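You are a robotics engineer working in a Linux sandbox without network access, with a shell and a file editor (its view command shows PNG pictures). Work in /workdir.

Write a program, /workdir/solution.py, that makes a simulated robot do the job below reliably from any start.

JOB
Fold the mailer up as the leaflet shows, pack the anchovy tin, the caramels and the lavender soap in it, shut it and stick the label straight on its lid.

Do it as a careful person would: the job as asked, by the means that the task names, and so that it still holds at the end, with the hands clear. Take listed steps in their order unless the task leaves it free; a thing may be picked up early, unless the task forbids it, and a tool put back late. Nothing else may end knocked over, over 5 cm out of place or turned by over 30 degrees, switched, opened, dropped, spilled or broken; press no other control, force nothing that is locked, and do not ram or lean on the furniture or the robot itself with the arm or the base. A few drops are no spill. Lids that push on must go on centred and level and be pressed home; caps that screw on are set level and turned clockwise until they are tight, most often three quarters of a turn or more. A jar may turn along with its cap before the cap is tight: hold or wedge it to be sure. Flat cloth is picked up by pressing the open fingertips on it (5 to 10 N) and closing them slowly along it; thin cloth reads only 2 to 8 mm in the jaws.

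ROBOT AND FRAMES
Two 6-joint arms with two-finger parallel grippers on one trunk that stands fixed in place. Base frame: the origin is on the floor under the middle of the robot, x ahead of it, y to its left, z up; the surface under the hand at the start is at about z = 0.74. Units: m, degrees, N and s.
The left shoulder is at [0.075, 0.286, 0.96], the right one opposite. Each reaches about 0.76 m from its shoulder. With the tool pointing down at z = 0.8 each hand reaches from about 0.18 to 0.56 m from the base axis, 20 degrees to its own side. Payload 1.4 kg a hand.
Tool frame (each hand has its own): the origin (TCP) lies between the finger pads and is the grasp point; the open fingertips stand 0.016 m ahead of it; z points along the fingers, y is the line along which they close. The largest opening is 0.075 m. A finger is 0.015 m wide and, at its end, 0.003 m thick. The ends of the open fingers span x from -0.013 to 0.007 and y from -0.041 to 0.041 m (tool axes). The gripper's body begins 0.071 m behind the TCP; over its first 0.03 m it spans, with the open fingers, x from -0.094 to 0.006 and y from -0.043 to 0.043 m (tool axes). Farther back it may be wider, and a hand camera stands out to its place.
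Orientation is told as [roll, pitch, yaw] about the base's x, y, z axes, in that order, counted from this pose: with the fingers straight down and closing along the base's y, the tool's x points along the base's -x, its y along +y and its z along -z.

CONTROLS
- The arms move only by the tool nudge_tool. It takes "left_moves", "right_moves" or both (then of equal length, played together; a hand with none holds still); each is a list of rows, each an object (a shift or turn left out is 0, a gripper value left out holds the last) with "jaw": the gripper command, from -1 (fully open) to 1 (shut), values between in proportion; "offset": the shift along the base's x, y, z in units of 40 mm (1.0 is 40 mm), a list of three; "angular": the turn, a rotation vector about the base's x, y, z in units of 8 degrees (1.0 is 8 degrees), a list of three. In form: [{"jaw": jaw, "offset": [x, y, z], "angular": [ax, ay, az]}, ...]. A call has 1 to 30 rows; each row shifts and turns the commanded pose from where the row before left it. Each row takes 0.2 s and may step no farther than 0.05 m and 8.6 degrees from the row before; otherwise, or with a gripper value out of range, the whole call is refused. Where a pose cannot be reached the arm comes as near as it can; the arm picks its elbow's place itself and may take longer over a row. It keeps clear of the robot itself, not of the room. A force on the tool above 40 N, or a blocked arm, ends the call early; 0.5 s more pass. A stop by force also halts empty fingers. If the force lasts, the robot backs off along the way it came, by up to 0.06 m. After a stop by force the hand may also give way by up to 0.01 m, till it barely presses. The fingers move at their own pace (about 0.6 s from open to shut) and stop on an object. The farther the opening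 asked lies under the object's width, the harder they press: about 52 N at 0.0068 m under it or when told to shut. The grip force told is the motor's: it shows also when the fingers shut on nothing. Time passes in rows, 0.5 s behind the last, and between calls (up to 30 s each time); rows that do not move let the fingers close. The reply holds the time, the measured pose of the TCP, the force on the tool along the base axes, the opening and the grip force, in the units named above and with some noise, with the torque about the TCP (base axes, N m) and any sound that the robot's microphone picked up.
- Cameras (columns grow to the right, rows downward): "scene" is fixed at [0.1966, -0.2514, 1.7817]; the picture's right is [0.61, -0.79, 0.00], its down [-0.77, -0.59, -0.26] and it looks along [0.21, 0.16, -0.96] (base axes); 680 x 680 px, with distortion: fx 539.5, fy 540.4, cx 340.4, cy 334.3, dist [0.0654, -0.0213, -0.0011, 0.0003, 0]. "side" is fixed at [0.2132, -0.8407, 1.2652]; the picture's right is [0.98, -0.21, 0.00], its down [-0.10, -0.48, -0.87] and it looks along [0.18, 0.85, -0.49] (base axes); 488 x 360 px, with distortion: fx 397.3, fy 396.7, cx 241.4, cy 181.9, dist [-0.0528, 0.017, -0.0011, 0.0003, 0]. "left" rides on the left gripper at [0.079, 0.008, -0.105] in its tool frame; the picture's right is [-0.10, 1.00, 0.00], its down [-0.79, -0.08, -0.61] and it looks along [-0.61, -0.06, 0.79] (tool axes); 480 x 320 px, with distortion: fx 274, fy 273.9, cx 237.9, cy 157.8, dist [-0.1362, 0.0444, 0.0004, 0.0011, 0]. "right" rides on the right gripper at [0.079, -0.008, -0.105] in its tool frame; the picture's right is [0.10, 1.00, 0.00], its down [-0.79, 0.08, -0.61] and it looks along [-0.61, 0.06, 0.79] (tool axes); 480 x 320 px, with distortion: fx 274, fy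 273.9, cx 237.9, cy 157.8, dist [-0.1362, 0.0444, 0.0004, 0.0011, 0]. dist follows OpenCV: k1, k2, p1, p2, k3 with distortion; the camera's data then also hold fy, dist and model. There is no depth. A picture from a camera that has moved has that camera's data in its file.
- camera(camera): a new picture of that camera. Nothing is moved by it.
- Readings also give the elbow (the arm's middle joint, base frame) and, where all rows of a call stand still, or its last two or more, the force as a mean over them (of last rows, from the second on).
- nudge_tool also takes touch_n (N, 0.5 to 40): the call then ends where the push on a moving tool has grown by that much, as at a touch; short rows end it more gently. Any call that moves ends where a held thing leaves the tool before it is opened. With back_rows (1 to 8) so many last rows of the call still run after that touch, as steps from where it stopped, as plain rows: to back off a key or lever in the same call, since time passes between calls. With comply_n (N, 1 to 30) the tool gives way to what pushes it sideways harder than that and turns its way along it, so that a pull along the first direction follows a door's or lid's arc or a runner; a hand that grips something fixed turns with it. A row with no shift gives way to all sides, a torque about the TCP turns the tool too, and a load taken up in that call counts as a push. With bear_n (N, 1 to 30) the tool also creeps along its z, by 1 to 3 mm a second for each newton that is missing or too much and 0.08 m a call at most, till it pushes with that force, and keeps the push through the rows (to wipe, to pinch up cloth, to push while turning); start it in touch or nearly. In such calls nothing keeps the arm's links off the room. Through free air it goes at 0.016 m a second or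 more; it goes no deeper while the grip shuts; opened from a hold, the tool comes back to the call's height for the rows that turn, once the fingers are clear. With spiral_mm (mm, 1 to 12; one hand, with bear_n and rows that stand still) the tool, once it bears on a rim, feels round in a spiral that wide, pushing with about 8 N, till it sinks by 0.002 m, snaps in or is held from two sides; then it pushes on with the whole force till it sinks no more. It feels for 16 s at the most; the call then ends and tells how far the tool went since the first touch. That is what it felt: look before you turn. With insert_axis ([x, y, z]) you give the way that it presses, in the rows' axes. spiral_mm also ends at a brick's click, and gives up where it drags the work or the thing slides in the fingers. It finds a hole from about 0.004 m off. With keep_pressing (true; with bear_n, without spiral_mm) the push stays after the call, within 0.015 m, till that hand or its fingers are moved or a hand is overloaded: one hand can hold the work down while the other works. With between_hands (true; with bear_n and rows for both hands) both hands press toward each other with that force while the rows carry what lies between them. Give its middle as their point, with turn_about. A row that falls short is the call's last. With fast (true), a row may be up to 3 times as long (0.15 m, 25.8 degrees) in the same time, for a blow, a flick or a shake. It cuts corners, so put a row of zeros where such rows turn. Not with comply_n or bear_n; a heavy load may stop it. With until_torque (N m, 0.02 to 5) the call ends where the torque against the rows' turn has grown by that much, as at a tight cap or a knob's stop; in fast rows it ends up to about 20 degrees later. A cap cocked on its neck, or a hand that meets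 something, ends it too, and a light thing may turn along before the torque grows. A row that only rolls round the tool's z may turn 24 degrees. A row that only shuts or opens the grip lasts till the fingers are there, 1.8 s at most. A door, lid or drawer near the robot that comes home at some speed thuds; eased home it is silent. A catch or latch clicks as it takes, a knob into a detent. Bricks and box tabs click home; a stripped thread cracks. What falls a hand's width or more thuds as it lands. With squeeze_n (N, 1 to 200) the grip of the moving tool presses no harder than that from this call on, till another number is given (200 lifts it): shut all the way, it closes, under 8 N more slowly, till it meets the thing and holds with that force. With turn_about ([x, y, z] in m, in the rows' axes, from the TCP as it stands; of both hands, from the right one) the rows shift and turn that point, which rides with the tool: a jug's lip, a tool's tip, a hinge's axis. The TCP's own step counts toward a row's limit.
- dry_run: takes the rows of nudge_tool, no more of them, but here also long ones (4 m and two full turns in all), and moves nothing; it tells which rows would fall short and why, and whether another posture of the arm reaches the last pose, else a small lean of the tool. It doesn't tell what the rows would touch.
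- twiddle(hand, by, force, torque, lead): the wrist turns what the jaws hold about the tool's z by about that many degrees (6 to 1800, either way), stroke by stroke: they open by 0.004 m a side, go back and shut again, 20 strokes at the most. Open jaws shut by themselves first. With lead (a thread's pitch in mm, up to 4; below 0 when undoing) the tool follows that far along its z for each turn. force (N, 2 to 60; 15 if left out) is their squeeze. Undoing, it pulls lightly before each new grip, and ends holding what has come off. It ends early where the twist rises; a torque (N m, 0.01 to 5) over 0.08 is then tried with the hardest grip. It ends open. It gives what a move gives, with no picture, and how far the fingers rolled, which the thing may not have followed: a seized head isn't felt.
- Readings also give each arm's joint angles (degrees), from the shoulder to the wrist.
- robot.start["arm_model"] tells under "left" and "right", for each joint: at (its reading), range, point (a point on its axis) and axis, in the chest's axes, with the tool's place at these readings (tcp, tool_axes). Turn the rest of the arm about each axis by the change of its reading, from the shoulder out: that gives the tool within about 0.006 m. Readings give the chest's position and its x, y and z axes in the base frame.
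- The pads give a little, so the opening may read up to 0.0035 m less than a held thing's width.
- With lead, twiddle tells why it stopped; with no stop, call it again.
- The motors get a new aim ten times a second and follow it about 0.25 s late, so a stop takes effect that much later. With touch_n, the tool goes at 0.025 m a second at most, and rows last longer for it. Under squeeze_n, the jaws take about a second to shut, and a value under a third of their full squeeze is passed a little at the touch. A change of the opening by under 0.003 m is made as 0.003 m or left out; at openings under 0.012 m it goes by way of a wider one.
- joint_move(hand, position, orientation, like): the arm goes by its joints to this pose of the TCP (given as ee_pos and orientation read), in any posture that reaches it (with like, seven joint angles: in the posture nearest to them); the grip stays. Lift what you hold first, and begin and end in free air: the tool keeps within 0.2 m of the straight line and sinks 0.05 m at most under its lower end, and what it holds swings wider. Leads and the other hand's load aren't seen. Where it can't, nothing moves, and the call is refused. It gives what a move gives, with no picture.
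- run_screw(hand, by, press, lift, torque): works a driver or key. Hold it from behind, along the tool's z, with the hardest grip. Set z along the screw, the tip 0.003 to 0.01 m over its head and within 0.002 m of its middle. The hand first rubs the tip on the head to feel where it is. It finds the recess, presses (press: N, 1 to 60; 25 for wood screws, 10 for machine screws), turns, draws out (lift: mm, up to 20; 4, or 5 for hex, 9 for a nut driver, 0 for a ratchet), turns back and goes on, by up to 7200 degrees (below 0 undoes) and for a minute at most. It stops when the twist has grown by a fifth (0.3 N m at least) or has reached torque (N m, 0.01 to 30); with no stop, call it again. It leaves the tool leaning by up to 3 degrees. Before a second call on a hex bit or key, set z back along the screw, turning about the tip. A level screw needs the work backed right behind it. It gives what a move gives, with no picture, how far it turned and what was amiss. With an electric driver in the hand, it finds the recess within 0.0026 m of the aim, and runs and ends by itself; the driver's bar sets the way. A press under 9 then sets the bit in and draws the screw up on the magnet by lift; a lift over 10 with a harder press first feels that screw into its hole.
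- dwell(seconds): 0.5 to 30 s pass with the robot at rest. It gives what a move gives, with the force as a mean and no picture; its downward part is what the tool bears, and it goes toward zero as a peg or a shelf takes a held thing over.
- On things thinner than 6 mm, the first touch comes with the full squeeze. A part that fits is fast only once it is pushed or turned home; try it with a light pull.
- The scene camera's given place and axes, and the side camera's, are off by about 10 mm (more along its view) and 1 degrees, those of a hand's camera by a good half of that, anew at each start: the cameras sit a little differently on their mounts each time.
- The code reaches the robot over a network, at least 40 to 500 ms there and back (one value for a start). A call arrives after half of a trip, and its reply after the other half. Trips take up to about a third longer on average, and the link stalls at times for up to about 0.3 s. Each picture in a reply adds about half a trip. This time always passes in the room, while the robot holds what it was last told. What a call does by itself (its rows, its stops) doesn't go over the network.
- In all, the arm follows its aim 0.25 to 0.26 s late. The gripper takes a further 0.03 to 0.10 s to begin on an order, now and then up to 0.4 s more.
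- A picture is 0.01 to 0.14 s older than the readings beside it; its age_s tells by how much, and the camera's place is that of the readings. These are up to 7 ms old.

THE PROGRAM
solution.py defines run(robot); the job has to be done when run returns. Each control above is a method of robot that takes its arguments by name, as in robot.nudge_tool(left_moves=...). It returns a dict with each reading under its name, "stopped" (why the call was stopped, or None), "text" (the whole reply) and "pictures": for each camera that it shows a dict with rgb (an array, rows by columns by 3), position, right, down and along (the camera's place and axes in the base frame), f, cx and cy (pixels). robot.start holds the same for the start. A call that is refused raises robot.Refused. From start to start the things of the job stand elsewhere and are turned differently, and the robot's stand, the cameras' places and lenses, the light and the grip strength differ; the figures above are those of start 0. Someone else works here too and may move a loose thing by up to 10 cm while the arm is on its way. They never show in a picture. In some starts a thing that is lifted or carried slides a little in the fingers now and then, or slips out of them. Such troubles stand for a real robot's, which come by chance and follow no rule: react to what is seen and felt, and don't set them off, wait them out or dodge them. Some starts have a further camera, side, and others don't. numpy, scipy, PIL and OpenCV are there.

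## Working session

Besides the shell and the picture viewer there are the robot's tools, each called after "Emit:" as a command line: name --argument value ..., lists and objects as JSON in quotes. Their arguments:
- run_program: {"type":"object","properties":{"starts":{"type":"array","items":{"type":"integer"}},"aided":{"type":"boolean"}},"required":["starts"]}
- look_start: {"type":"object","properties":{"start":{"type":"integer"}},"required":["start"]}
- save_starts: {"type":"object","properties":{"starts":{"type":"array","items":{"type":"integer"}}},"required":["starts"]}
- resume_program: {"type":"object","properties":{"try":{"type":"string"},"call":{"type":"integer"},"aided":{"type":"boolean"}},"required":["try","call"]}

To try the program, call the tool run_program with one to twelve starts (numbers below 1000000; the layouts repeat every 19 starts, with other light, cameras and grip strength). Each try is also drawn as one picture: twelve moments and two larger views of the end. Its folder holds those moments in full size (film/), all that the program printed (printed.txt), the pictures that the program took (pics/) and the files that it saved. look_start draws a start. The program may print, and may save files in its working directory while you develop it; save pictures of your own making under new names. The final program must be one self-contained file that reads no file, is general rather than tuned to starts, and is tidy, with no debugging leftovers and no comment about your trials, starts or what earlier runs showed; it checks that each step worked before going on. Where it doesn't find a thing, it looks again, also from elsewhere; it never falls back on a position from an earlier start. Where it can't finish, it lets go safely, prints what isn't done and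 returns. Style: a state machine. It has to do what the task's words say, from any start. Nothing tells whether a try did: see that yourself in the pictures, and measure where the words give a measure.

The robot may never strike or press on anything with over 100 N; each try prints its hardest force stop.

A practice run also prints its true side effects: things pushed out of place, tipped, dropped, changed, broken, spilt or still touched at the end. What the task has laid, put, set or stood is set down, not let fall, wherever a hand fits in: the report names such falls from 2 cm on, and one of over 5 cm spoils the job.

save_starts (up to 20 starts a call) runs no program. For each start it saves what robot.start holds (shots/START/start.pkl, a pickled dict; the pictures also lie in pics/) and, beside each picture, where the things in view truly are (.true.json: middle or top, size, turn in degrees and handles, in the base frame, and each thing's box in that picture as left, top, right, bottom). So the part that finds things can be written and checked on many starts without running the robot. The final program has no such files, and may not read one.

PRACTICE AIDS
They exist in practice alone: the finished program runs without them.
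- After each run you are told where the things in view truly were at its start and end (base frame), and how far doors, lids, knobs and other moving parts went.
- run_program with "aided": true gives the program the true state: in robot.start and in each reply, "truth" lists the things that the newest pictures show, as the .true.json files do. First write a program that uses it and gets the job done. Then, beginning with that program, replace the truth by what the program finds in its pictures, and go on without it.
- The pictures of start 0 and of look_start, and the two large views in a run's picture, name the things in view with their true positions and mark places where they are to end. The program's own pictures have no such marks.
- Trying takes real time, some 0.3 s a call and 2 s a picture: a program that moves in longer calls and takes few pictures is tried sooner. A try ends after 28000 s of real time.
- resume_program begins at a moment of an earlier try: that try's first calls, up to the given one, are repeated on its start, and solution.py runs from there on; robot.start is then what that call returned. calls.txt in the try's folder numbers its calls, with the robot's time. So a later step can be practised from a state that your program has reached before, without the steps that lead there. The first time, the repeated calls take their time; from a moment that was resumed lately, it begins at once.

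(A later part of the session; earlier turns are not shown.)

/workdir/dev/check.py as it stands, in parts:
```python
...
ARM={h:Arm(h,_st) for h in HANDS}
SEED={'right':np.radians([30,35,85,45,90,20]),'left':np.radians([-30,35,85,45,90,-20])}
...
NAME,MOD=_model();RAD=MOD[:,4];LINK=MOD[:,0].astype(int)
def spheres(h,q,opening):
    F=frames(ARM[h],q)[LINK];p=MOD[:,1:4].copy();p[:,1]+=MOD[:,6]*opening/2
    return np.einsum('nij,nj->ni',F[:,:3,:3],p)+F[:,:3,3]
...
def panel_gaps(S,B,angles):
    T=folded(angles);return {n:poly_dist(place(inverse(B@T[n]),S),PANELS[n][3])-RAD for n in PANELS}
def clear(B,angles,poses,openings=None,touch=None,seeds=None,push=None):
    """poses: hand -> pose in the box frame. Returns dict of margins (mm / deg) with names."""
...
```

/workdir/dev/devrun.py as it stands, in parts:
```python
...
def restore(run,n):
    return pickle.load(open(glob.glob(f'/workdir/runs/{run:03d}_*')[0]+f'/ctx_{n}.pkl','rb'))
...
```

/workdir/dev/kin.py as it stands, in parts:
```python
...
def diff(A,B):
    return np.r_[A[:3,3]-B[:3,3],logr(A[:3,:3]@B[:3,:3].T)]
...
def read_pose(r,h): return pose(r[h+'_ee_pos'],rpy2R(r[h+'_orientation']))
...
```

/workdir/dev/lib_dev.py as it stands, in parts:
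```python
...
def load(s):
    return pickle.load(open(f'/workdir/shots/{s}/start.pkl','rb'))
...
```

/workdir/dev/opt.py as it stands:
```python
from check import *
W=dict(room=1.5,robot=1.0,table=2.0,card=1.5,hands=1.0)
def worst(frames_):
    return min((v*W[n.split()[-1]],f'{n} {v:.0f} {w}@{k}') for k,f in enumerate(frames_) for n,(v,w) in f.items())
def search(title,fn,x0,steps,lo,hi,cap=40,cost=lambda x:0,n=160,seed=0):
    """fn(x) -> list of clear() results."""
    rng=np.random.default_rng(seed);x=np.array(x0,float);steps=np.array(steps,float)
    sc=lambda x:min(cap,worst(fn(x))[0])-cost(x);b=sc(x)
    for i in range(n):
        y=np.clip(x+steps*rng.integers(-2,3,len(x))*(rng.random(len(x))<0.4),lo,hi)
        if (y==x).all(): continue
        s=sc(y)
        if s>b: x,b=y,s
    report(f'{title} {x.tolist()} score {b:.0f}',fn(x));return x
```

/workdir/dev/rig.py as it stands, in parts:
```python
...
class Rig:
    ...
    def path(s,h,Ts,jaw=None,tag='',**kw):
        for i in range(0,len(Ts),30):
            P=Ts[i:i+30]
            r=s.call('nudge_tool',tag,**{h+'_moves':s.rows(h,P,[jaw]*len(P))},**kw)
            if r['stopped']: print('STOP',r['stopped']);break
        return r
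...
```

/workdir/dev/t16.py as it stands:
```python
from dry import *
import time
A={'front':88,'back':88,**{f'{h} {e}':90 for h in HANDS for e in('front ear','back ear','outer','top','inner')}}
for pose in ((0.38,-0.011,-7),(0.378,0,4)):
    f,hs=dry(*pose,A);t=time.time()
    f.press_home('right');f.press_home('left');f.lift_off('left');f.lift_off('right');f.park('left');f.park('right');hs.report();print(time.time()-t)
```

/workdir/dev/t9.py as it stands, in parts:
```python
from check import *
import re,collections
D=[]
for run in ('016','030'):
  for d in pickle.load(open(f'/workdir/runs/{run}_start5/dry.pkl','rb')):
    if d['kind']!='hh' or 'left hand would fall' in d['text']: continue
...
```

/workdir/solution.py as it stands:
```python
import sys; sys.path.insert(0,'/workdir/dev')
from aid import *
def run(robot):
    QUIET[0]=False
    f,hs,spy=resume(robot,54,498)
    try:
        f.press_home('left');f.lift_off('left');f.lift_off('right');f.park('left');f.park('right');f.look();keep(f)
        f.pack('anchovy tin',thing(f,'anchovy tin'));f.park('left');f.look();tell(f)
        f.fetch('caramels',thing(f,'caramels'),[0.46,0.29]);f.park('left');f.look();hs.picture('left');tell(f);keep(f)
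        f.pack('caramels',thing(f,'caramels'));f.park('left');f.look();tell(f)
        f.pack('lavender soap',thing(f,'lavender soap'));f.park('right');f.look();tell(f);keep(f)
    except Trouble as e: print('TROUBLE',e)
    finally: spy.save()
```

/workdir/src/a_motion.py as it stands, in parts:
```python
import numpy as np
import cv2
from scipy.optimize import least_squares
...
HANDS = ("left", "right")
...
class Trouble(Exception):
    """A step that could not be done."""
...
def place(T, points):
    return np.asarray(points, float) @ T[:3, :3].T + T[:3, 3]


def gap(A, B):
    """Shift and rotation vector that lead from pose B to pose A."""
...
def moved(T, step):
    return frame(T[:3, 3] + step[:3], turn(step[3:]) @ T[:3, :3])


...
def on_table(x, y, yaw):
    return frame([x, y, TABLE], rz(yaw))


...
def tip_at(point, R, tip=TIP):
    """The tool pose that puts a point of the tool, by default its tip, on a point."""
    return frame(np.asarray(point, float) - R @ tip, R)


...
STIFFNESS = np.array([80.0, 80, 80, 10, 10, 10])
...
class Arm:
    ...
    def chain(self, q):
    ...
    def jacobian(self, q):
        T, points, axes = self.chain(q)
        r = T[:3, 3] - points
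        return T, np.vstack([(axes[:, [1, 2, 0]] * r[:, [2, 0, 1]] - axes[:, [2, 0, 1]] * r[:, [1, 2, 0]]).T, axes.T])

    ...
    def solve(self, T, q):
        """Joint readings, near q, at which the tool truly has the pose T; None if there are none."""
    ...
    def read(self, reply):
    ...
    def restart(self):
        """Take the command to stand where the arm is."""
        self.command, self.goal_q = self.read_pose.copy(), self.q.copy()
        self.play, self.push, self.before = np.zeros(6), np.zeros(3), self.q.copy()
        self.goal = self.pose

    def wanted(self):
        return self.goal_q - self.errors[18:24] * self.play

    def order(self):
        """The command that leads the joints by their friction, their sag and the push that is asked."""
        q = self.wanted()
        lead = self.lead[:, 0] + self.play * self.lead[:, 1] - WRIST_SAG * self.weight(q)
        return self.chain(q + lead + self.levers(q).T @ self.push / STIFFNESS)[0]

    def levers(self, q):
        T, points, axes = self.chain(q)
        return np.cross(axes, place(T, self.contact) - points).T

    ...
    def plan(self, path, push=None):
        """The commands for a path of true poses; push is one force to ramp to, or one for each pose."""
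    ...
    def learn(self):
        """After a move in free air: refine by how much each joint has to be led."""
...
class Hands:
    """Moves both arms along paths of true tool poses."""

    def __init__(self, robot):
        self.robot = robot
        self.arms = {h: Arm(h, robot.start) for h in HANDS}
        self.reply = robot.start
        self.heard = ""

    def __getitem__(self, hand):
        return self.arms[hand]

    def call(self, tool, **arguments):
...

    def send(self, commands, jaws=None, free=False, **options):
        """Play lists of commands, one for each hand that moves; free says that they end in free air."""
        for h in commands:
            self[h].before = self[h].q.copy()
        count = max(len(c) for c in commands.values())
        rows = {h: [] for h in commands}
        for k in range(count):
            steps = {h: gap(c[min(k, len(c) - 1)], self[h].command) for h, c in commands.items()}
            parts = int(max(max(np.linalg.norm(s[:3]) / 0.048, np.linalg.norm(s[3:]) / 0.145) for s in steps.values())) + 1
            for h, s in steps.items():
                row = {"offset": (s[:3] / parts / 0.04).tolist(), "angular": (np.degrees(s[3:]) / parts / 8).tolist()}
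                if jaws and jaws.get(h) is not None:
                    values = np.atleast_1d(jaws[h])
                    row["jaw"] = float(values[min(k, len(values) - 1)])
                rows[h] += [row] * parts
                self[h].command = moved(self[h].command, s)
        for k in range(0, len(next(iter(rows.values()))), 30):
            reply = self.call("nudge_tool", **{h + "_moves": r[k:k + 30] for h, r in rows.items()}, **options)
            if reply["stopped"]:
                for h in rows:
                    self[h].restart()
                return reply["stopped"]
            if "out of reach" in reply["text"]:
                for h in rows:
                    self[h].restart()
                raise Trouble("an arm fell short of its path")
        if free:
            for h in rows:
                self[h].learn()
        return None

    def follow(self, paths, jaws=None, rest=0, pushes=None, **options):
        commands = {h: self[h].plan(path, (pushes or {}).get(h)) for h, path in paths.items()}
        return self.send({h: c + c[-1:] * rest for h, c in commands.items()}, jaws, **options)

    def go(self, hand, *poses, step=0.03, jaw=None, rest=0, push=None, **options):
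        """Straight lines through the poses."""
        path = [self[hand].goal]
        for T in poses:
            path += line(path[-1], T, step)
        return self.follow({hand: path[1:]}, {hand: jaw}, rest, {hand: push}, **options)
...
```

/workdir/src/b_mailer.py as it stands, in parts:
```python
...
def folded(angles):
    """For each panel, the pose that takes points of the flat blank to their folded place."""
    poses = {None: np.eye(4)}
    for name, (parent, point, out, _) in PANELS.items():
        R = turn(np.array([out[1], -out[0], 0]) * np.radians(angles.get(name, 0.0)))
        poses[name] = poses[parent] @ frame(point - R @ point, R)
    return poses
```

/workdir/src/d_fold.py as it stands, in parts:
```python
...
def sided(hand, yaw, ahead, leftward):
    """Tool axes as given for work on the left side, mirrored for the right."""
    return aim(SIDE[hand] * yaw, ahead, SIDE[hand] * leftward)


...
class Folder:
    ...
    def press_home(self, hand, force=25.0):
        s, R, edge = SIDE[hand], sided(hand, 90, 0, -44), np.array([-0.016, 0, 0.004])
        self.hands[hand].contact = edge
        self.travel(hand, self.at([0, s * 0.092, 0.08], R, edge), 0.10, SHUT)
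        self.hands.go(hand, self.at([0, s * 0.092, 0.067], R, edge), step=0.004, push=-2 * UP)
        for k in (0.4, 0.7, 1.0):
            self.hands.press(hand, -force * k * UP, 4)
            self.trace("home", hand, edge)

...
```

```bash
cd /workdir; python3 - <<'E'
s=open('src/a_motion.py').read()
s=s.replace('''        return self.chain(q + lead + self.levers(q).T @ self.push / STIFFNESS)[0]''','''        q = q + lead + self.levers(q).T @ self.push / STIFFNESS
        return self.chain(np.clip(q, self.limits[:, 0] + 0.015, self.limits[:, 1] - 0.015))[0]''')
open('src/a_motion.py','w').write(s)
s=open('src/d_fold.py').read()
s=s.replace("sided(hand, 90, 0, -44)","sided(hand, 90, 0, -39)")
open('src/d_fold.py','w').write(s)
import sys;sys.path.insert(0,'dev')
from check import *
print(np.degrees(ARM['right'].limits).T,np.degrees(ARM['left'].limits).T)
L=pickle.load(open('/workdir/runs/055_start5/log.pkl','rb'))
for e in L[-3:]: print(e['r']['right_joint angles'],e['kw'])
f,tr=restore(54,498);a=f.hands['right'];print(np.degrees(a.goal_q),np.degrees(a.lead).T,a.play,np.degrees(a.wanted()))
E
```

```text
[[-148.  -88.    2.  -88.    2. -118.]
 [ 173.  118.  175.   88.  178.  118.]] [[-148.  -88.    2.  -88.    2. -118.]
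 [ 173.  118.  175.   88.  178.  118.]]
[10.7, 29.7, 0.0, 132.6, 4.1, 47.6, 116.5] {'left_moves': [{'offset': [0.3082434398260267, -0.3288152577782144, 0.45992897812587863], 'angular': [-0.6430216668516037, -0.2383644136068581, 0.05986501177027802]}, {'offset': [0.2817614877510394, -0.302483337018572, 0.49972860445388345], 'angular': [-0.6452815149410933, -0.2377467881510331, 0.029713060987938564]}, {'offset': [0.25167102780938033, -0.27378291766519125, 0.535651309473209], 'angular': [-0.6460026827169414, -0.23747741289473315, -0.0005287636933177858]}, {'offset': [0.218441454662964, -0.24296213198187477, 0.5672300845599637], 'angular': [-0.6451819710408745, -0.23755771090047195, -0.03077745003432214]}]}
[10.7, 29.7, 0.0, 132.6, 4.1, 47.6, 116.5] {'left_moves': [{'offset': [0.18243396274671142, -0.05229826775769997, 0.7173768149723897], 'angular': [-0.09361911419290557, -0.190326257979842, -0.007624203317879331]}, {'offset': [0.10663936066080265, -0.03512904246021353, 0.3050012534108443], 'angular': [-0.07539671922479041, -0.10980927902171346, -0.008664940588918056]}, {'offset': [0.00909465943646215, -0.013264197943116396, 0.24598044859703017], 'angular': [-0.057180879387118654, -0.028348495650886128, -0.009136281968086251]}, {'offset': [0.007972488427289426, -0.012810586901598753, 0.24666032054961873], 'angular': [-0.05721852533317114, -0.02885591272460051, -0.00932504492787323]}]}
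[10.7, 29.8, 0.0, 132.3, 2.0, 46.0, 116.8] {'right_moves': [{'offset': [0.40655745839969226, 0.32083393386064113, 0.40344991621812654], 'angular': [0.6074052309711685, -0.40352380559303946, -0.009197358776933593]}, {'offset': [0.37236050311649227, 0.2990099867362844, 0.4502561706043101], 'angular': [0.6068455769093853, -0.404038494469938, 0.027499426998997597]}, {'offset': [0.3332401061926879, 0.2750396703334712, 0.49211324192380557], 'angular': [0.6037579821003314, -0.405008179917654, 0.06403186915932828]}, {'offset': [0.2898887363979849, 0.24914133709583175, 0.5283880351072745], 'angular': [0.5981633544061051, -0.40642686256121324, 0.10022216091502313]}]}
[ 11.   29.  131.9   4.6  48.9 115.9] [[-0.2 -0.2 -0.2  0.2  0.3 -0.1]
 [ 0.5  0.9  0.9  0.7  1.1  1. ]] [-0.3  1.   1.  -1.  -1.   1. ] [ 10.9  29.1 131.9   4.6  48.8 116. ]
```

```bash
cd /workdir; python3 - <<'E'
s=open('src/d_fold.py').read()
s=s.replace("s, R, edge = SIDE[hand], sided(hand, 90, 0, -39), np.array([-0.016, 0, 0.004])","s, edge = SIDE[hand], np.array([-0.016, 0, 0.004])\n        R = rz(-s * 14) @ sided(hand, 90, 0, -43)")
open('src/d_fold.py','w').write(s)
E
cd dev; python3 t16.py
```

```text
box 0.38 -0.011 -7
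  press_home:415/travel | l card 6 body/left wing | r card 6 body/right wing
  park:75/travel | r card 8 body/right wing
1.4082307815551758
box 0.378 0 4
  press_home:415/travel | l card 6 body/left wing | r card 6 body/right wing
  park:75/travel | r card 8 body/right wing
1.3720147609710693
```

Emit:
resume_program --try "runs/054_start5" --call 498 --aided true

```text
start 5: the program ran to its end; ended at 892 s after 9 calls; force stops 0; side effects: none; picture: runs/056_start5/film.png
truly, at the start (base frame, m): mailer middle [0.387, -0.059, 0.741], turned -102.0 degrees; anchovy tin middle [0.393, 0.273, 0.749], turned -74.0 degrees; mailer inside top [0.391, -0.06, 0.743], turned -102.0 degrees; caramels middle [0.613, 0.199, 0.749], turned 107.0 degrees; lavender soap middle [0.326, -0.37, 0.749], turned 77.0 degrees; label middle [0.448, -0.416, 0.815], turned -95.0 degrees; mailer left front ear middle [0.326, 0.078, 0.741], turned to -0.0 degrees (shut 90.0, open 0.0); mailer front wall middle [0.299, -0.04, 0.741], turned to 0.0 degrees (shut 90.0, open 0.0); mailer left outer wall middle [0.415, 0.068, 0.741], turned to -0.0 degrees (shut 90.0, open 0.0); mailer right front ear middle [0.274, -0.159, 0.741], turned to -0.0 degrees (shut 90.0, open 0.0); mailer left wall top middle [0.422, 0.102, 0.741], turned to 0.0 degrees (shut 90.0, open 0.0); mailer right outer wall middle [0.359, -0.186, 0.741], turned to -0.0 degrees (shut 90.0, open 0.0); mailer right wall top middle [0.352, -0.22, 0.741], turned to 0.0 degrees (shut 90.0, open 0.0); mailer left inner wall middle [0.429, 0.135, 0.741], turned to 0.0 degrees (shut 90.0, open 0.0); mailer right inner wall middle [0.345, -0.254, 0.741], turned to 0.0 degrees (shut 90.0, open 0.0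); mailer right back ear middle [0.448, -0.197, 0.741], turned to 0.0 degrees (shut 90.0, open 0.0)
truly, at the end (base frame, m): mailer middle [0.38, -0.011, 0.741], turned -97.0 degrees; anchovy tin middle [0.357, 0.453, 0.749], turned 11.0 degrees; mailer inside top [0.384, -0.012, 0.743], turned -97.0 degrees; caramels middle [0.61, 0.179, 0.749], turned 107.0 degrees; lavender soap middle [0.326, -0.37, 0.749], turned 77.0 degrees; label middle [0.448, -0.416, 0.815], turned -95.0 degrees; mailer right wall top middle [0.368, -0.106, 0.804], turned to 92.3 degrees (shut 90.0, open 0.0); mailer left wall top middle [0.392, 0.083, 0.804], turned to 93.0 degrees (shut 90.0, open 0.0); mailer right inner wall middle [0.368, -0.102, 0.773], turned to 87.0 degrees (shut 90.0, open 0.0); mailer right outer wall middle [0.368, -0.109, 0.773], turned to 89.6 degrees (shut 90.0, open 0.0); mailer left lid wing middle [0.454, 0.091, 0.863], turned to 1.3 degrees (shut 90.0, open 0.0); mailer right lid wing middle [0.426, -0.128, 0.863], turned to 0.0 degrees (shut 90.0, open 0.0); mailer left inner wall middle [0.392, 0.08, 0.773], turned to 86.3 degrees (shut 90.0, open 0.0); mailer left outer wall middle [0.392, 0.087, 0.773], turned to 89.6 degrees (shut 90.0, open 0.0); mailer left front ear middle [0.359, 0.087, 0.772], turned to 89.5 degrees (shut 90.0, open 0.0); mailer left back ear middle [0.425, 0.079, 0.772], turned to 89.5 degrees (shut 90.0, open 0.0)
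truly, parts that move: mailer left front ear turns from 90 (shut) to 0 (open) degrees: -0 at the start, -0 to 89.6 on the way, 89.5 at the end; mailer front wall turns from 90 (shut) to 0 (open) degrees: 0 at the start, 0 to 89.4 on the way, 89.4 at the end; mailer left outer wall turns from 90 (shut) to 0 (open) degrees: -0 at the start, -0 to 89.9 on the way, 89.6 at the end; mailer right front ear turns from 90 (shut) to 0 (open) degrees: -0 at the start, -0 to -0 on the way, -0 at the end; mailer left wall top turns from 90 (shut) to 0 (open) degrees: 0 at the start, 0 to 94.1 on the way, 93 at the end; mailer right outer wall turns from 90 (shut) to 0 (open) degrees: -0 at the start, -0 to 89.6 on the way, 89.6 at the end; mailer right wall top turns from 90 (shut) to 0 (open) degrees: 0 at the start, 0 to 92.4 on the way, 92.3 at the end; mailer left inner wall turns from 90 (shut) to 0 (open) degrees: 0 at the start, 0 to 98.6 on the way, 86.3 at the end
[502] home l [ 0.7 93.7 63.8] miss [-0.7 -1.7  3.2] felt [ -0.8  -0.4 -10. ] | BW=89 FW=89 LBE=89 LFE=90 LIW=99 LOW=90 LWT=81 RBE=90 RFE=90 RIW=87 ROW=90 RWT=92 | 380 -11 741 y-7 t0
[503] home l [ 0.4 93.8 61. ] miss [-0.4 -1.8  6. ] felt [ -1.1   0.  -16.8] | LIW=87 LWT=94 | 
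[504] home l [-1.5 94.6 58.5] miss [ 1.5 -2.6  8.5] felt [ -1.3   0.  -24.1] | LIW=86 | 
   [507] >> right hand out of reach, approached as far as the arm can: row 2 (row 2: joint 6 at its end (1 is at the shoulder); short by 0.027 m and 6.0 degrees)
TROUBLE an arm fell short of its path
```

```bash
cd /workdir; sed -i 's/self.limits\[:, 0\] + 0.015, self.limits\[:, 1\] - 0.015/self.limits[:, 0] + 0.04, self.limits[:, 1] - 0.04/' src/a_motion.py; python3 - <<'E'
import sys;sys.path.insert(0,'/workdir/dev')
from check import *
f,tr=restore(54,498);a=f.hands['right']
q=a.goal_q.copy()
def ik(T,q):
    for _ in range(50):
        n,J=a.jacobian(q);q=q+np.linalg.solve(J,gap(T,n))*0.5
    return q
print(np.degrees(ik(a.command,q)))
for c in a.plan([a.goal]*4,-2*UP): print(np.degrees(ik(c,q)))
E
```

```text
[ 10.6  35.6 136.1  11.9  65.8 117. ]
[ 10.6  34.3 135.3  10.   61.6 115.7]
[ 10.6  32.9 134.5   8.1  57.4 115.7]
[ 10.6  31.6 133.7   6.2  53.2 115.7]
[ 10.6  30.3 132.9   4.3  49.  115.7]
```

Emit:
resume_program --try "runs/054_start5" --call 498 --aided true

```text
start 5: the program ran to its end; ended at 892 s after 9 calls; force stops 0; side effects: none; picture: runs/057_start5/film.png
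truly, at the start (base frame, m): mailer middle [0.387, -0.059, 0.741], turned -102.0 degrees; anchovy tin middle [0.393, 0.273, 0.749], turned -74.0 degrees; mailer inside top [0.391, -0.06, 0.743], turned -102.0 degrees; caramels middle [0.613, 0.199, 0.749], turned 107.0 degrees; lavender soap middle [0.326, -0.37, 0.749], turned 77.0 degrees; label middle [0.448, -0.416, 0.815], turned -95.0 degrees; mailer left front ear middle [0.326, 0.078, 0.741], turned to -0.0 degrees (shut 90.0, open 0.0); mailer front wall middle [0.299, -0.04, 0.741], turned to 0.0 degrees (shut 90.0, open 0.0); mailer left outer wall middle [0.415, 0.068, 0.741], turned to -0.0 degrees (shut 90.0, open 0.0); mailer right front ear middle [0.274, -0.159, 0.741], turned to -0.0 degrees (shut 90.0, open 0.0); mailer left wall top middle [0.422, 0.102, 0.741], turned to 0.0 degrees (shut 90.0, open 0.0); mailer right outer wall middle [0.359, -0.186, 0.741], turned to -0.0 degrees (shut 90.0, open 0.0); mailer right wall top middle [0.352, -0.22, 0.741], turned to 0.0 degrees (shut 90.0, open 0.0); mailer left inner wall middle [0.429, 0.135, 0.741], turned to 0.0 degrees (shut 90.0, open 0.0); mailer right inner wall middle [0.345, -0.254, 0.741], turned to 0.0 degrees (shut 90.0, open 0.0); mailer right back ear middle [0.448, -0.197, 0.741], turned to 0.0 degrees (shut 90.0, open 0.0)
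truly, at the end (base frame, m): mailer middle [0.38, -0.011, 0.741], turned -97.0 degrees; anchovy tin middle [0.357, 0.453, 0.749], turned 11.0 degrees; mailer inside top [0.384, -0.012, 0.743], turned -97.0 degrees; caramels middle [0.61, 0.179, 0.749], turned 107.0 degrees; lavender soap middle [0.326, -0.37, 0.749], turned 77.0 degrees; label middle [0.448, -0.416, 0.815], turned -95.0 degrees; mailer right wall top middle [0.368, -0.105, 0.804], turned to 92.3 degrees (shut 90.0, open 0.0); mailer left wall top middle [0.392, 0.083, 0.804], turned to 92.5 degrees (shut 90.0, open 0.0); mailer right lid wing middle [0.426, -0.128, 0.863], turned to 0.0 degrees (shut 90.0, open 0.0); mailer left lid wing middle [0.454, 0.091, 0.863], turned to 1.3 degrees (shut 90.0, open 0.0); mailer right inner wall middle [0.368, -0.102, 0.773], turned to 87.0 degrees (shut 90.0, open 0.0); mailer right outer wall middle [0.368, -0.109, 0.773], turned to 89.6 degrees (shut 90.0, open 0.0); mailer left inner wall middle [0.392, 0.08, 0.773], turned to 86.8 degrees (shut 90.0, open 0.0); mailer left outer wall middle [0.392, 0.087, 0.773], turned to 89.6 degrees (shut 90.0, open 0.0); mailer left front ear middle [0.359, 0.088, 0.772], turned to 89.5 degrees (shut 90.0, open 0.0); mailer left back ear middle [0.425, 0.079, 0.772], turned to 89.5 degrees (shut 90.0, open 0.0)
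truly, parts that move: mailer left front ear turns from 90 (shut) to 0 (open) degrees: -0 at the start, -0 to 89.7 on the way, 89.5 at the end; mailer front wall turns from 90 (shut) to 0 (open) degrees: 0 at the start, 0 to 89.4 on the way, 89.4 at the end; mailer left outer wall turns from 90 (shut) to 0 (open) degrees: -0 at the start, -0 to 90.2 on the way, 89.6 at the end; mailer right front ear turns from 90 (shut) to 0 (open) degrees: -0 at the start, -0 to -0 on the way, -0 at the end; mailer left wall top turns from 90 (shut) to 0 (open) degrees: 0 at the start, 0 to 93.6 on the way, 92.5 at the end; mailer right outer wall turns from 90 (shut) to 0 (open) degrees: -0 at the start, -0 to 89.7 on the way, 89.6 at the end; mailer right wall top turns from 90 (shut) to 0 (open) degrees: 0 at the start, 0 to 92.4 on the way, 92.3 at the end; mailer left inner wall turns from 90 (shut) to 0 (open) degrees: 0 at the start, 0 to 98.6 on the way, 86.8 at the end
[502] home l [-0.5 93.1 63.8] miss [ 0.5 -1.1  3.2] felt [ -0.5  -0.4 -10.3] | BW=89 FW=89 LBE=89 LFE=90 LIW=99 LOW=90 LWT=81 RBE=90 RFE=90 RIW=87 ROW=90 RWT=92 | 380 -11 741 y-7 t0
[503] home l [-0.9 93.5 60.9] miss [ 0.9 -1.5  6.1] felt [ -0.7  -0.1 -17.2] | LIW=87 LWT=93 | 
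[504] home l [-2.3 94.1 58.6] miss [ 2.3 -2.1  8.4] felt [ -0.8  -0.1 -24.4] | LWT=94 | 
   [507] >> right hand out of reach, approached as far as the arm can: row 2 (row 2: joint 6 at its end (1 is at the shoulder); short by 0.009 m and 2.0 degrees)
TROUBLE an arm fell short of its path
```

```bash
cd /workdir; python3 - <<'E'
import pickle
for run in (52,54):
  L=pickle.load(open(f'/workdir/runs/0{run}_start5/log.pkl','rb'));print(run)
  for e in L[-14:]:
    r=e['r']
    if 'right_ft_force' in r: print(e['n'],r['right_ft_force'],r.get('right_mean force'),r['right_joint angles'],(r['stopped'] or '')[:30])
E
```

```text
52
481 [-0.8, -0.3, 23.4] None [10.8, 30.0, 0.0, 133.0, 4.7, 48.9, 116.5] 
482 [-0.8, 0.3, 23.8] None [10.8, 30.0, 0.0, 133.0, 4.7, 48.9, 116.5] 
483 [-0.6, 0.2, 24.6] None [10.8, 30.0, 0.0, 133.0, 4.7, 48.9, 116.5] 
484 [-1.1, -1.2, 24.9] None [10.8, 30.0, 0.0, 133.0, 4.7, 48.9, 116.5] 
485 [0.4, -0.3, 2.7] [-0.94, 0.3, 24.64] [10.8, 29.9, 0.0, 132.5, 3.8, 47.9, 116.5] stopped in row 9 (left hand): 
486 [1.4, 1.0, 1.1] None [10.8, 29.9, 0.0, 132.5, 3.7, 47.6, 116.5] 
487 [-0.3, 0.5, 1.0] [1.23, -0.43, 0.96] [10.8, 29.9, 0.0, 132.5, 3.7, 47.6, 116.5] 
488 [0.8, 0.0, 1.7] None [10.8, 29.9, 0.0, 132.5, 3.7, 47.6, 116.5] 
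489 [0.5, -0.4, 0.9] [0.99, 0.05, 0.82] [10.8, 29.9, 0.0, 132.5, 3.8, 47.5, 116.5] 
490 [1.6, 0.5, 1.3] None [10.8, 29.9, 0.0, 132.5, 3.8, 47.5, 116.5] 
491 [1.2, 0.8, 1.0] [1.22, 0.37, 0.84] [10.8, 29.9, 0.0, 132.5, 3.8, 47.5, 116.5] 
492 [1.5, 0.3, -0.1] None [10.8, 29.9, 0.0, 132.5, 3.7, 47.5, 116.5] 
54
485 [-0.5, -0.4, 24.2] [-0.88, -0.8, 24.37] [10.8, 30.0, 0.0, 133.0, 4.7, 48.9, 116.5] 
486 [-0.9, -0.6, 25.4] [-1.05, -0.53, 24.68] [10.8, 30.0, 0.0, 133.0, 4.7, 48.9, 116.5] 
487 [0.8, 0.2, 1.5] None [10.7, 29.8, 0.0, 132.5, 4.2, 47.9, 116.5] stopped in row 3 (left hand): 
488 [0.9, -0.3, 0.9] [1.17, -0.11, 0.93] [10.7, 29.8, 0.0, 132.5, 4.2, 47.6, 116.5] 
489 [1.3, 0.2, 0.2] None [10.7, 29.8, 0.0, 132.5, 4.1, 47.6, 116.5] 
490 [1.9, 0.3, 0.8] None [10.7, 29.8, 0.0, 132.5, 4.1, 47.6, 116.5] 
491 [1.9, -0.2, 0.3] None [10.7, 29.8, 0.0, 132.5, 4.1, 47.6, 116.5] 
492 [0.8, -1.0, 1.4] None [10.7, 29.8, 0.0, 132.5, 4.1, 47.6, 116.5] 
493 [-0.4, -0.2, 1.7] [0.4, -0.03, 2.02] [10.7, 29.8, 0.0, 132.5, 4.2, 47.6, 116.5] 
494 [1.4, 0.0, 2.5] [0.58, -0.21, 1.71] [10.7, 29.8, 0.0, 132.5, 4.2, 47.6, 116.5] 
495 [0.1, 1.1, 0.9] [1.16, -0.31, 1.85] [10.7, 29.8, 0.0, 132.5, 4.2, 47.6, 116.5] 
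496 [0.4, 0.1, 1.5] None [10.7, 29.8, 0.0, 132.5, 4.2, 47.6, 116.5] 
```

```bash
cd /workdir; python3 - <<'E'
s=open('src/a_motion.py').read()
old=s[s.index('    def send(self'):s.index('    def follow(self')]
new='''    def send(self, commands, jaws=None, free=False, **options):
        """Play lists of commands, one for each hand that moves; free says that they end in free air.

        Gives the reason of a stop. Card that springs from between the fingers is none: the move goes on.
        """
        count = max(len(c) for c in commands.values())
        commands = {h: c + c[-1:] * (count - len(c)) for h, c in commands.items()}
        jaws = {h: np.pad(np.atleast_1d(j), (0, count), "edge") for h, j in (jaws or {}).items() if j is not None}
        rows, sources = {h: [] for h in commands}, []
        for h in commands:
            self[h].before = self[h].q.copy()
        for k in range(count):
            steps = {h: gap(c[k], self[h].command) for h, c in commands.items()}
            parts = int(max(max(np.linalg.norm(s[:3]) / 0.048, np.linalg.norm(s[3:]) / 0.145) for s in steps.values())) + 1
            sources += [k] * parts
            for h, s in steps.items():
                row = {"offset": (s[:3] / parts / 0.04).tolist(), "angular": (np.degrees(s[3:]) / parts / 8).tolist()}
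                rows[h] += [{**row, "jaw": float(jaws[h][k])} if h in jaws else row] * parts
                self[h].command = moved(self[h].command, s)
        for first in range(0, len(sources), 30):
            reply = self.call("nudge_tool", **{h + "_moves": r[first:first + 30] for h, r in rows.items()}, **options)
            stop = reply["stopped"]
            if stop and "left the tool" in stop and not self.carrying:
                row = re.search(r"row (\\d+)", stop)
                k = sources[min(first + (int(row[1]) if row else 30), len(sources)) - 1]
                rest = {h: commands[h][k:] if h in commands else [self[h].command] for h in HANDS}
                for arm in self.arms.values():
                    arm.command = arm.read_pose.copy()
                return self.send(rest, {h: j[k:] for h, j in jaws.items()}, **options)
            if stop or "out of reach" in reply["text"]:
                for h in HANDS if stop else rows:
                    self[h].restart()
                if not stop:
                    raise Trouble("an arm fell short of its path")
                return stop
        if free:
            for h in rows:
                self[h].learn()
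        return None

'''
s=s.replace(old,new).replace('import numpy as np\n','import re\n\nimport numpy as np\n',1)
s=s.replace('''    """Moves both arms along paths of true tool poses."""
''','''    """Moves both arms along paths of true tool poses."""

    carrying = False
''')
open('src/a_motion.py','w').write(s)
E
sed -i "s/        f.press_home('left');f.lift_off('left')/        hs['right'].restart();f.press_home('left');f.lift_off('left')/" solution.py
```

```text
(no output)
```

Emit:
resume_program --try "runs/054_start5" --call 498 --aided true

```text
start 5: the program ran to its end; ended at 1034 s after 91 calls; force stops 0; side effects: none; picture: runs/058_start5/film.png
truly, at the start (base frame, m): mailer middle [0.387, -0.059, 0.741], turned -102.0 degrees; anchovy tin middle [0.393, 0.273, 0.749], turned -74.0 degrees; mailer inside top [0.391, -0.06, 0.743], turned -102.0 degrees; caramels middle [0.613, 0.199, 0.749], turned 107.0 degrees; lavender soap middle [0.326, -0.37, 0.749], turned 77.0 degrees; label middle [0.448, -0.416, 0.815], turned -95.0 degrees; mailer left front ear middle [0.326, 0.078, 0.741], turned to -0.0 degrees (shut 90.0, open 0.0); mailer front wall middle [0.299, -0.04, 0.741], turned to 0.0 degrees (shut 90.0, open 0.0); mailer left outer wall middle [0.415, 0.068, 0.741], turned to -0.0 degrees (shut 90.0, open 0.0); mailer right front ear middle [0.274, -0.159, 0.741], turned to -0.0 degrees (shut 90.0, open 0.0); mailer left wall top middle [0.422, 0.102, 0.741], turned to 0.0 degrees (shut 90.0, open 0.0); mailer right outer wall middle [0.359, -0.186, 0.741], turned to -0.0 degrees (shut 90.0, open 0.0); mailer right wall top middle [0.352, -0.22, 0.741], turned to 0.0 degrees (shut 90.0, open 0.0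); mailer left inner wall middle [0.429, 0.135, 0.741], turned to 0.0 degrees (shut 90.0, open 0.0); mailer right inner wall middle [0.345, -0.254, 0.741], turned to 0.0 degrees (shut 90.0, open 0.0); mailer right back ear middle [0.448, -0.197, 0.741], turned to 0.0 degrees (shut 90.0, open 0.0)
truly, at the end (base frame, m): mailer middle [0.38, -0.012, 0.741], turned -97.0 degrees; anchovy tin middle [0.391, 0.042, 0.752], turned -8.0 degrees; mailer inside top [0.383, -0.012, 0.743], turned -97.0 degrees; caramels middle [0.379, -0.068, 0.752], turned 174.0 degrees; lavender soap middle [0.377, -0.018, 0.752], turned 173.0 degrees; label middle [0.448, -0.416, 0.815], turned -95.0 degrees; mailer right lid wing middle [0.425, -0.129, 0.863], turned to 0.0 degrees (shut 90.0, open 0.0); mailer right wall top middle [0.367, -0.106, 0.804], turned to 92.3 degrees (shut 90.0, open 0.0); mailer right outer wall middle [0.367, -0.109, 0.773], turned to 89.6 degrees (shut 90.0, open 0.0); mailer left wall top middle [0.392, 0.083, 0.804], turned to 93.0 degrees (shut 90.0, open 0.0); mailer left lid wing middle [0.453, 0.09, 0.863], turned to 1.3 degrees (shut 90.0, open 0.0); mailer left outer wall middle [0.392, 0.086, 0.773], turned to 89.6 degrees (shut 90.0, open 0.0); mailer left inner wall middle [0.391, 0.079, 0.773], turned to 86.3 degrees (shut 90.0, open 0.0); mailer left back ear middle [0.425, 0.079, 0.772], turned to 89.5 degrees (shut 90.0, open 0.0); label feeder middle [0.484, -0.419, 0.777], turned -95.0 degrees; mailer lid middle [0.44, -0.019, 0.862], turned to -0.3 degrees (shut 90.0, open 0.0)
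truly, parts that move: mailer left front ear turns from 90 (shut) to 0 (open) degrees: -0 at the start, -0 to 89.6 on the way, 89.5 at the end; mailer front wall turns from 90 (shut) to 0 (open) degrees: 0 at the start, 0 to 89.4 on the way, 89.4 at the end; mailer left outer wall turns from 90 (shut) to 0 (open) degrees: -0 at the start, -0 to 90 on the way, 89.6 at the end; mailer right front ear turns from 90 (shut) to 0 (open) degrees: -0 at the start, -0 to -0 on the way, -0 at the end; mailer left wall top turns from 90 (shut) to 0 (open) degrees: 0 at the start, 0 to 94.1 on the way, 93 at the end; mailer right outer wall turns from 90 (shut) to 0 (open) degrees: -0 at the start, -0 to 89.7 on the way, 89.6 at the end; mailer right wall top turns from 90 (shut) to 0 (open) degrees: 0 at the start, 0 to 92.4 on the way, 92.3 at the end; mailer left inner wall turns from 90 (shut) to 0 (open) degrees: 0 at the start, 0 to 98.6 on the way, 86.3 at the end
[502] home l [-0.4 93.6 63.8] miss [ 0.4 -1.6  3.2] felt [ -0.8  -0.3 -10. ] | BW=89 FW=89 LBE=89 LFE=90 LIW=99 LOW=90 LWT=81 RBE=90 RFE=90 RIW=87 ROW=90 RWT=92 | 380 -11 741 y-7 t0
[503] home l [-0.8 93.8 60.9] miss [ 0.8 -1.8  6.1] felt [ -1.1   0.  -16.9] | LIW=87 LWT=94 | 
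[504] home l [-0.9 94.5 59.3] miss [ 0.9 -2.5  7.7] felt [ -1.2  -0.1 -24.2] | LIW=86 | 
[514] see  | BW=89 FW=89 LBE=89 LFE=90 LIW=86 LOW=90 LWT=93 RBE=90 RFE=90 RIW=87 ROW=90 RWT=92 | 
--- snapshot at call 514
[521] gripped 0.0478 13.6 l [-82.1 457.2   5.5] miss [-0.1 -0.4  0.5] felt [-0.3 -0.2  0.9] |  | 
[528] set 0.0478 l [-0.5 53.8 11.2] miss [ 1.5 -0.8  1.6] felt [ 0.3 -0.1 -1.9] |  | 
[535] see  | BW=89 FW=89 LBE=89 LFE=90 LIW=86 LOW=90 LWT=93 RBE=90 RFE=90 RIW=87 ROW=90 RWT=92 | 
   anchovy tin [ 4.5 53.9 12. ] yaw -1 tilt 0 
   caramels [205.1 216.6   9. ] yaw -66 tilt 0 
   lavender soap [  -9.8 -362.9    9. ] yaw 84 tilt 0 
[538] on top l [202.2 215.8  19.4] miss [7.8 0.5 2. ] felt [ 1.6 -0.  -5.1] |  | 
[539] fetched l [ 43.9 305.3  21. ] miss [3.7 2.8 0.5] felt [-1.8  1.  -2.6] |  | 
[546] see  | BW=89 FW=89 LBE=89 LFE=90 LIW=86 LOW=90 LWT=93 RBE=90 RFE=90 RIW=87 ROW=90 RWT=92 | 
   anchovy tin [ 4.5 53.9 12. ] yaw -1 tilt 0 
   caramels [ 45.1 305.8   9. ] yaw -66 tilt 0 
   lavender soap [  -9.8 -362.9    9. ] yaw 84 tilt 0 
--- snapshot at call 547
[554] gripped 0.0414 9.3 l [ 44.4 308.1   8. ] miss [-0.6  0.4 -2. ] felt [ 0.7 -0.1 -1.4] |  | 
[561] set 0.0414 l [  0.  -54.5  13.6] miss [ 1.  -1.5 -1.2] felt [ 0.3 -0.4 -2.3] |  | 
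[568] see  | BW=89 FW=89 LBE=89 LFE=90 LIW=86 LOW=90 LWT=93 RBE=90 RFE=90 RIW=87 ROW=90 RWT=92 | 
   anchovy tin [ 4.5 53.9 12. ] yaw -1 tilt 0 
   caramels [  5.6 -53.7  12. ] yaw -1 tilt 0 
   lavender soap [  -9.8 -362.9    9. ] yaw 84 tilt 0 
[575] gripped 0.0396 13.4 r [ -11.2 -360.9    5.8] miss [1.6 1.  0.2] felt [-0.   0.1 -0.6] |  | 
[582] set 0.0396 r [-1.2 -6.5  7.4] miss [2.2 3.5 1.4] felt [-0.7 -0.4  0.3] |  | 
[589] see  | BW=89 FW=89 LBE=89 LFE=90 LIW=86 LOW=90 LWT=93 RBE=90 RFE=90 RIW=87 ROW=90 RWT=92 | 380 -12 741 y-7 t0
   anchovy tin [ 4.3 54.9 12. ] yaw -1 tilt 0 
   caramels [  5.8 -55.7  12. ] yaw 1 tilt 0 
   lavender soap [-2.2 -6.3 12. ] yaw 0 tilt 0 
--- snapshot at call 589
```

```bash
cd /workdir; cat dev/crop.py; ls runs/058_start5/pics | tail -4; python3 - <<'E'
import cv2,glob,numpy as np
a=sorted(glob.glob('/workdir/runs/058_start5/pics/*scene.png'))[-1];b=sorted(glob.glob('/workdir/runs/058_start5/pics/*side.png'))[-1]
A=cv2.resize(cv2.imread(a)[170:530,140:560],None,fx=1.6,fy=1.6);B=cv2.resize(cv2.imread(b),None,fx=1.6,fy=1.6)
cv2.imwrite('/workdir/pics/m.png',np.hstack([A,B]))
E
```

```text
import sys,glob,cv2,numpy as np
run,cam,x0,y0,x1,y1,k,cols=sys.argv[1],sys.argv[2],*map(int,sys.argv[3:9])
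fs=sorted(glob.glob(glob.glob(f'/workdir/runs/{int(run):03d}_*')[0]+f'/pics/*_{cam}.png'));ims=[]
for f in fs:
    im=cv2.resize(cv2.imread(f)[y0:y1,x0:x1],None,fx=k,fy=k,interpolation=cv2.INTER_CUBIC);cv2.putText(im,f[-len(cam)-8:-len(cam)-5],(3,16),0,.55,(0,0,255),2);ims.append(im)
while len(ims)%cols: ims.append(ims[0]*0)
cv2.imwrite('/workdir/pics/m.png',np.vstack([np.hstack(ims[i:i+cols]) for i in range(0,len(ims),cols)]))
663_scene.json
663_scene.png
664_side.json
664_side.png
```

View /workdir/pics/m.png

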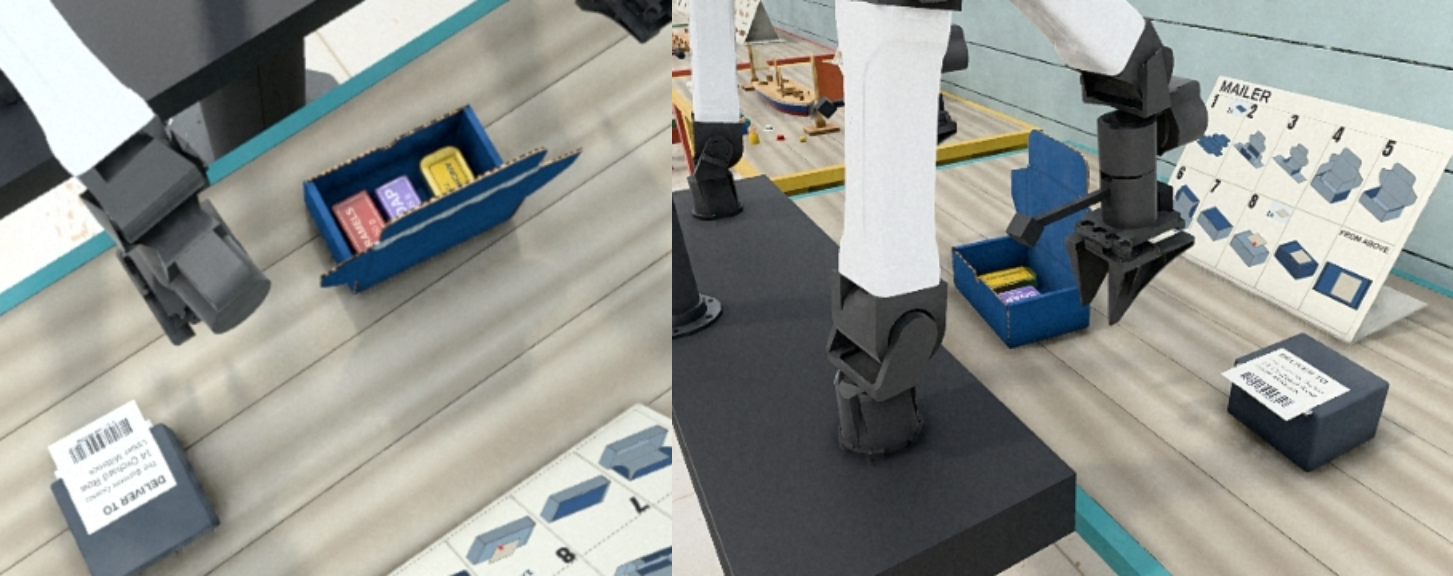

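```bash
cd /workdir/dev; cat > o_wing.py <<'E'
from opt import *
BOX=[on_table(0.381,-0.012,-6),on_table(0.372,0.005,5)]
A={'front':89,'back':89,**{f'{h} {e}':90 for h in HANDS for e in('front ear','back ear','outer','top','inner')}}
def fn(x):
    out=[]
    for B,other in zip(BOX,(0,88)):
        seeds=dict(SEED)
        for a in (-15,20,55,90,125,155):
            ang={**A,'left wing':a,'right wing':other,'lid':np.interp(a,[0,60,155],[8,8,-6])}
            T=folded(ang)['left wing'];R=aim(*[np.interp(a,[0,75,155],x[k:9:3]) for k in range(3)])
            P=tip_at(place(T,[0.178,0.130,-0.005]),R)
            H=tip_at([-0.015,-0.092,0.066],rz(14)@sided('right',90,0,-43),np.array([-0.016,0,0.004]))
            c=clear(B,ang,{'left':P,'right':H},touch={'left':['left wing'],'right':[n for n in PANELS if n.startswith('right') or n=='front']},seeds=seeds,push={'right':[0,0,-18]})
            S=spheres('left',seeds['left'],0);d=panel_gaps(S,B,ang)['left wing'];e=np.where(NAME=='finger',d,1)
            c['wing card']=(e.min()*1e3*3+6,'');c.pop('r card');c.pop('r room')
            out.append(c)
    return out
search('wing',fn,[40,-10,-40,30,15,-35,0,35,-10],[8,4,4]*3,[-150,-30,-60]*3,[100,55,20]*3,cap=22,n=300,cost=lambda x:0.004*np.abs(np.diff(x[:9].reshape(3,3),axis=0)).sum())
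E
cat > o_tuck.py <<'E'
from opt import *
A={'front':89,'back':89,**{f'{h} {e}':90 for h in HANDS for e in('front ear','back ear','outer','top','inner','wing')}}
B=on_table(0.38,0,0)
for h in ('right',):
  for yaw in (90,-90):
    for beta in (-20,0,20,35,50):
        s=SIDE[h];seeds=dict(SEED);o=[]
        for psi in (0,20,40,60,70,80,90,100,110,120,130):
            ang={**A,'tuck':psi}
            T=folded(ang)['tuck'];R=aim(0,psi,0)@DOWN@sided(h,yaw,0,-beta)
            P=tip_at(place(T,[0.247,0,CARD/2]),R)
            c=clear(B,ang,{h:P},touch={h:['tuck']},seeds=seeds)
            o.append('%d:%s'%(psi,'/'.join('%.0f'%min(99,c[k][0]) for k in c if k.split()[1] in('room','robot','card'))))
        print(h,yaw,beta,' '.join(o))
E
python3 o_wing.py; python3 o_tuck.py
```

```text
wing [48.0, -6.0, -32.0, 46.0, -5.0, -31.0, 40.0, 39.0, -30.0] score 22 | l room 19 j3@0 | l card 18 tip/lid@5 | wing card 20 @0
right 90 -20 0:-90 20:-21/99/10 40:-27/99/10 60:-29/99/10 70:-25/99/10 80:-11/90/10 90:7/-8/10 100:-45/16/10 110:-62/30/9 120:-69/43/-6 130:-70/57/-21
right 90 0 0:-6/99/12 20:-9/99/12 40:-9/99/12 60:-3/99/12 70:5/98/12 80:15/39/12 90:-3/-12/12 100:-28/-7/11 110:-46/14/11 120:-57/39/2 130:-63/57/-22
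right 90 20 0:-1/99/9 20:-1/99/9 40:2/99/9 60:9/99/9 70:14/73/9 80:14/30/9 90:-8/-2/2 100:-26/2/-8 110:-40/16/-13 120:-50/43/-13 130:-57/70/-19
right 90 35 0:1/99/6 20:2/99/6 40:6/99/6 60:13/99/6 70:18/67/6 80:11/36/2 90:-7/19/-3 100:-22/23/-10 110:-34/35/-10 120:-44/54/-14 130:-51/82/-14
right 90 50 0:-0/99/-1 20:3/99/-1 40:8/99/-4 60:15/99/-7 70:19/77/-8 80:11/59/-9 90:-3/52/-10 100:-15/56/-11 110:-25/66/-13 120:-34/80/-13 130:-41/99/-14
right -90 -20 0:-90 20:-90 40:16/99/9 60:27/99/9 70:18/99/9 80:10/99/9 90:6/24/2 100:-31/42/-8 110:-46/49/-13 120:-50/46/-23 130:-49/11/-31
right -90 0 0:-90 20:21/99/12 40:51/99/12 60:41/99/12 70:34/99/12 80:29/50/12 90:11/-2/12 100:-17/5/11 110:-35/23/11 120:-45/39/2 130:-50/56/-22
right -90 20 0:13/99/10 20:46/99/10 40:63/99/10 60:48/99/10 70:42/84/10 80:24/32/10 90:1/-12/10 100:-19/-10/10 110:-34/5/9 120:-44/31/-6 130:-50/53/-21
right -90 35 0:32/99/9 20:61/99/9 40:55/99/9 60:39/99/9 70:33/71/9 80:15/26/9 90:-5/-11/9 100:-22/-9/9 110:-35/3/8 120:-44/31/-9 130:-49/58/-21
right -90 50 0:45/99/7 20:54/99/7 40:48/99/7 60:33/98/7 70:27/61/7 80:9/25/7 90:-8/0/7 100:-22/2/7 110:-33/13/5 120:-41/32/-8 130:-46/63/-16
```

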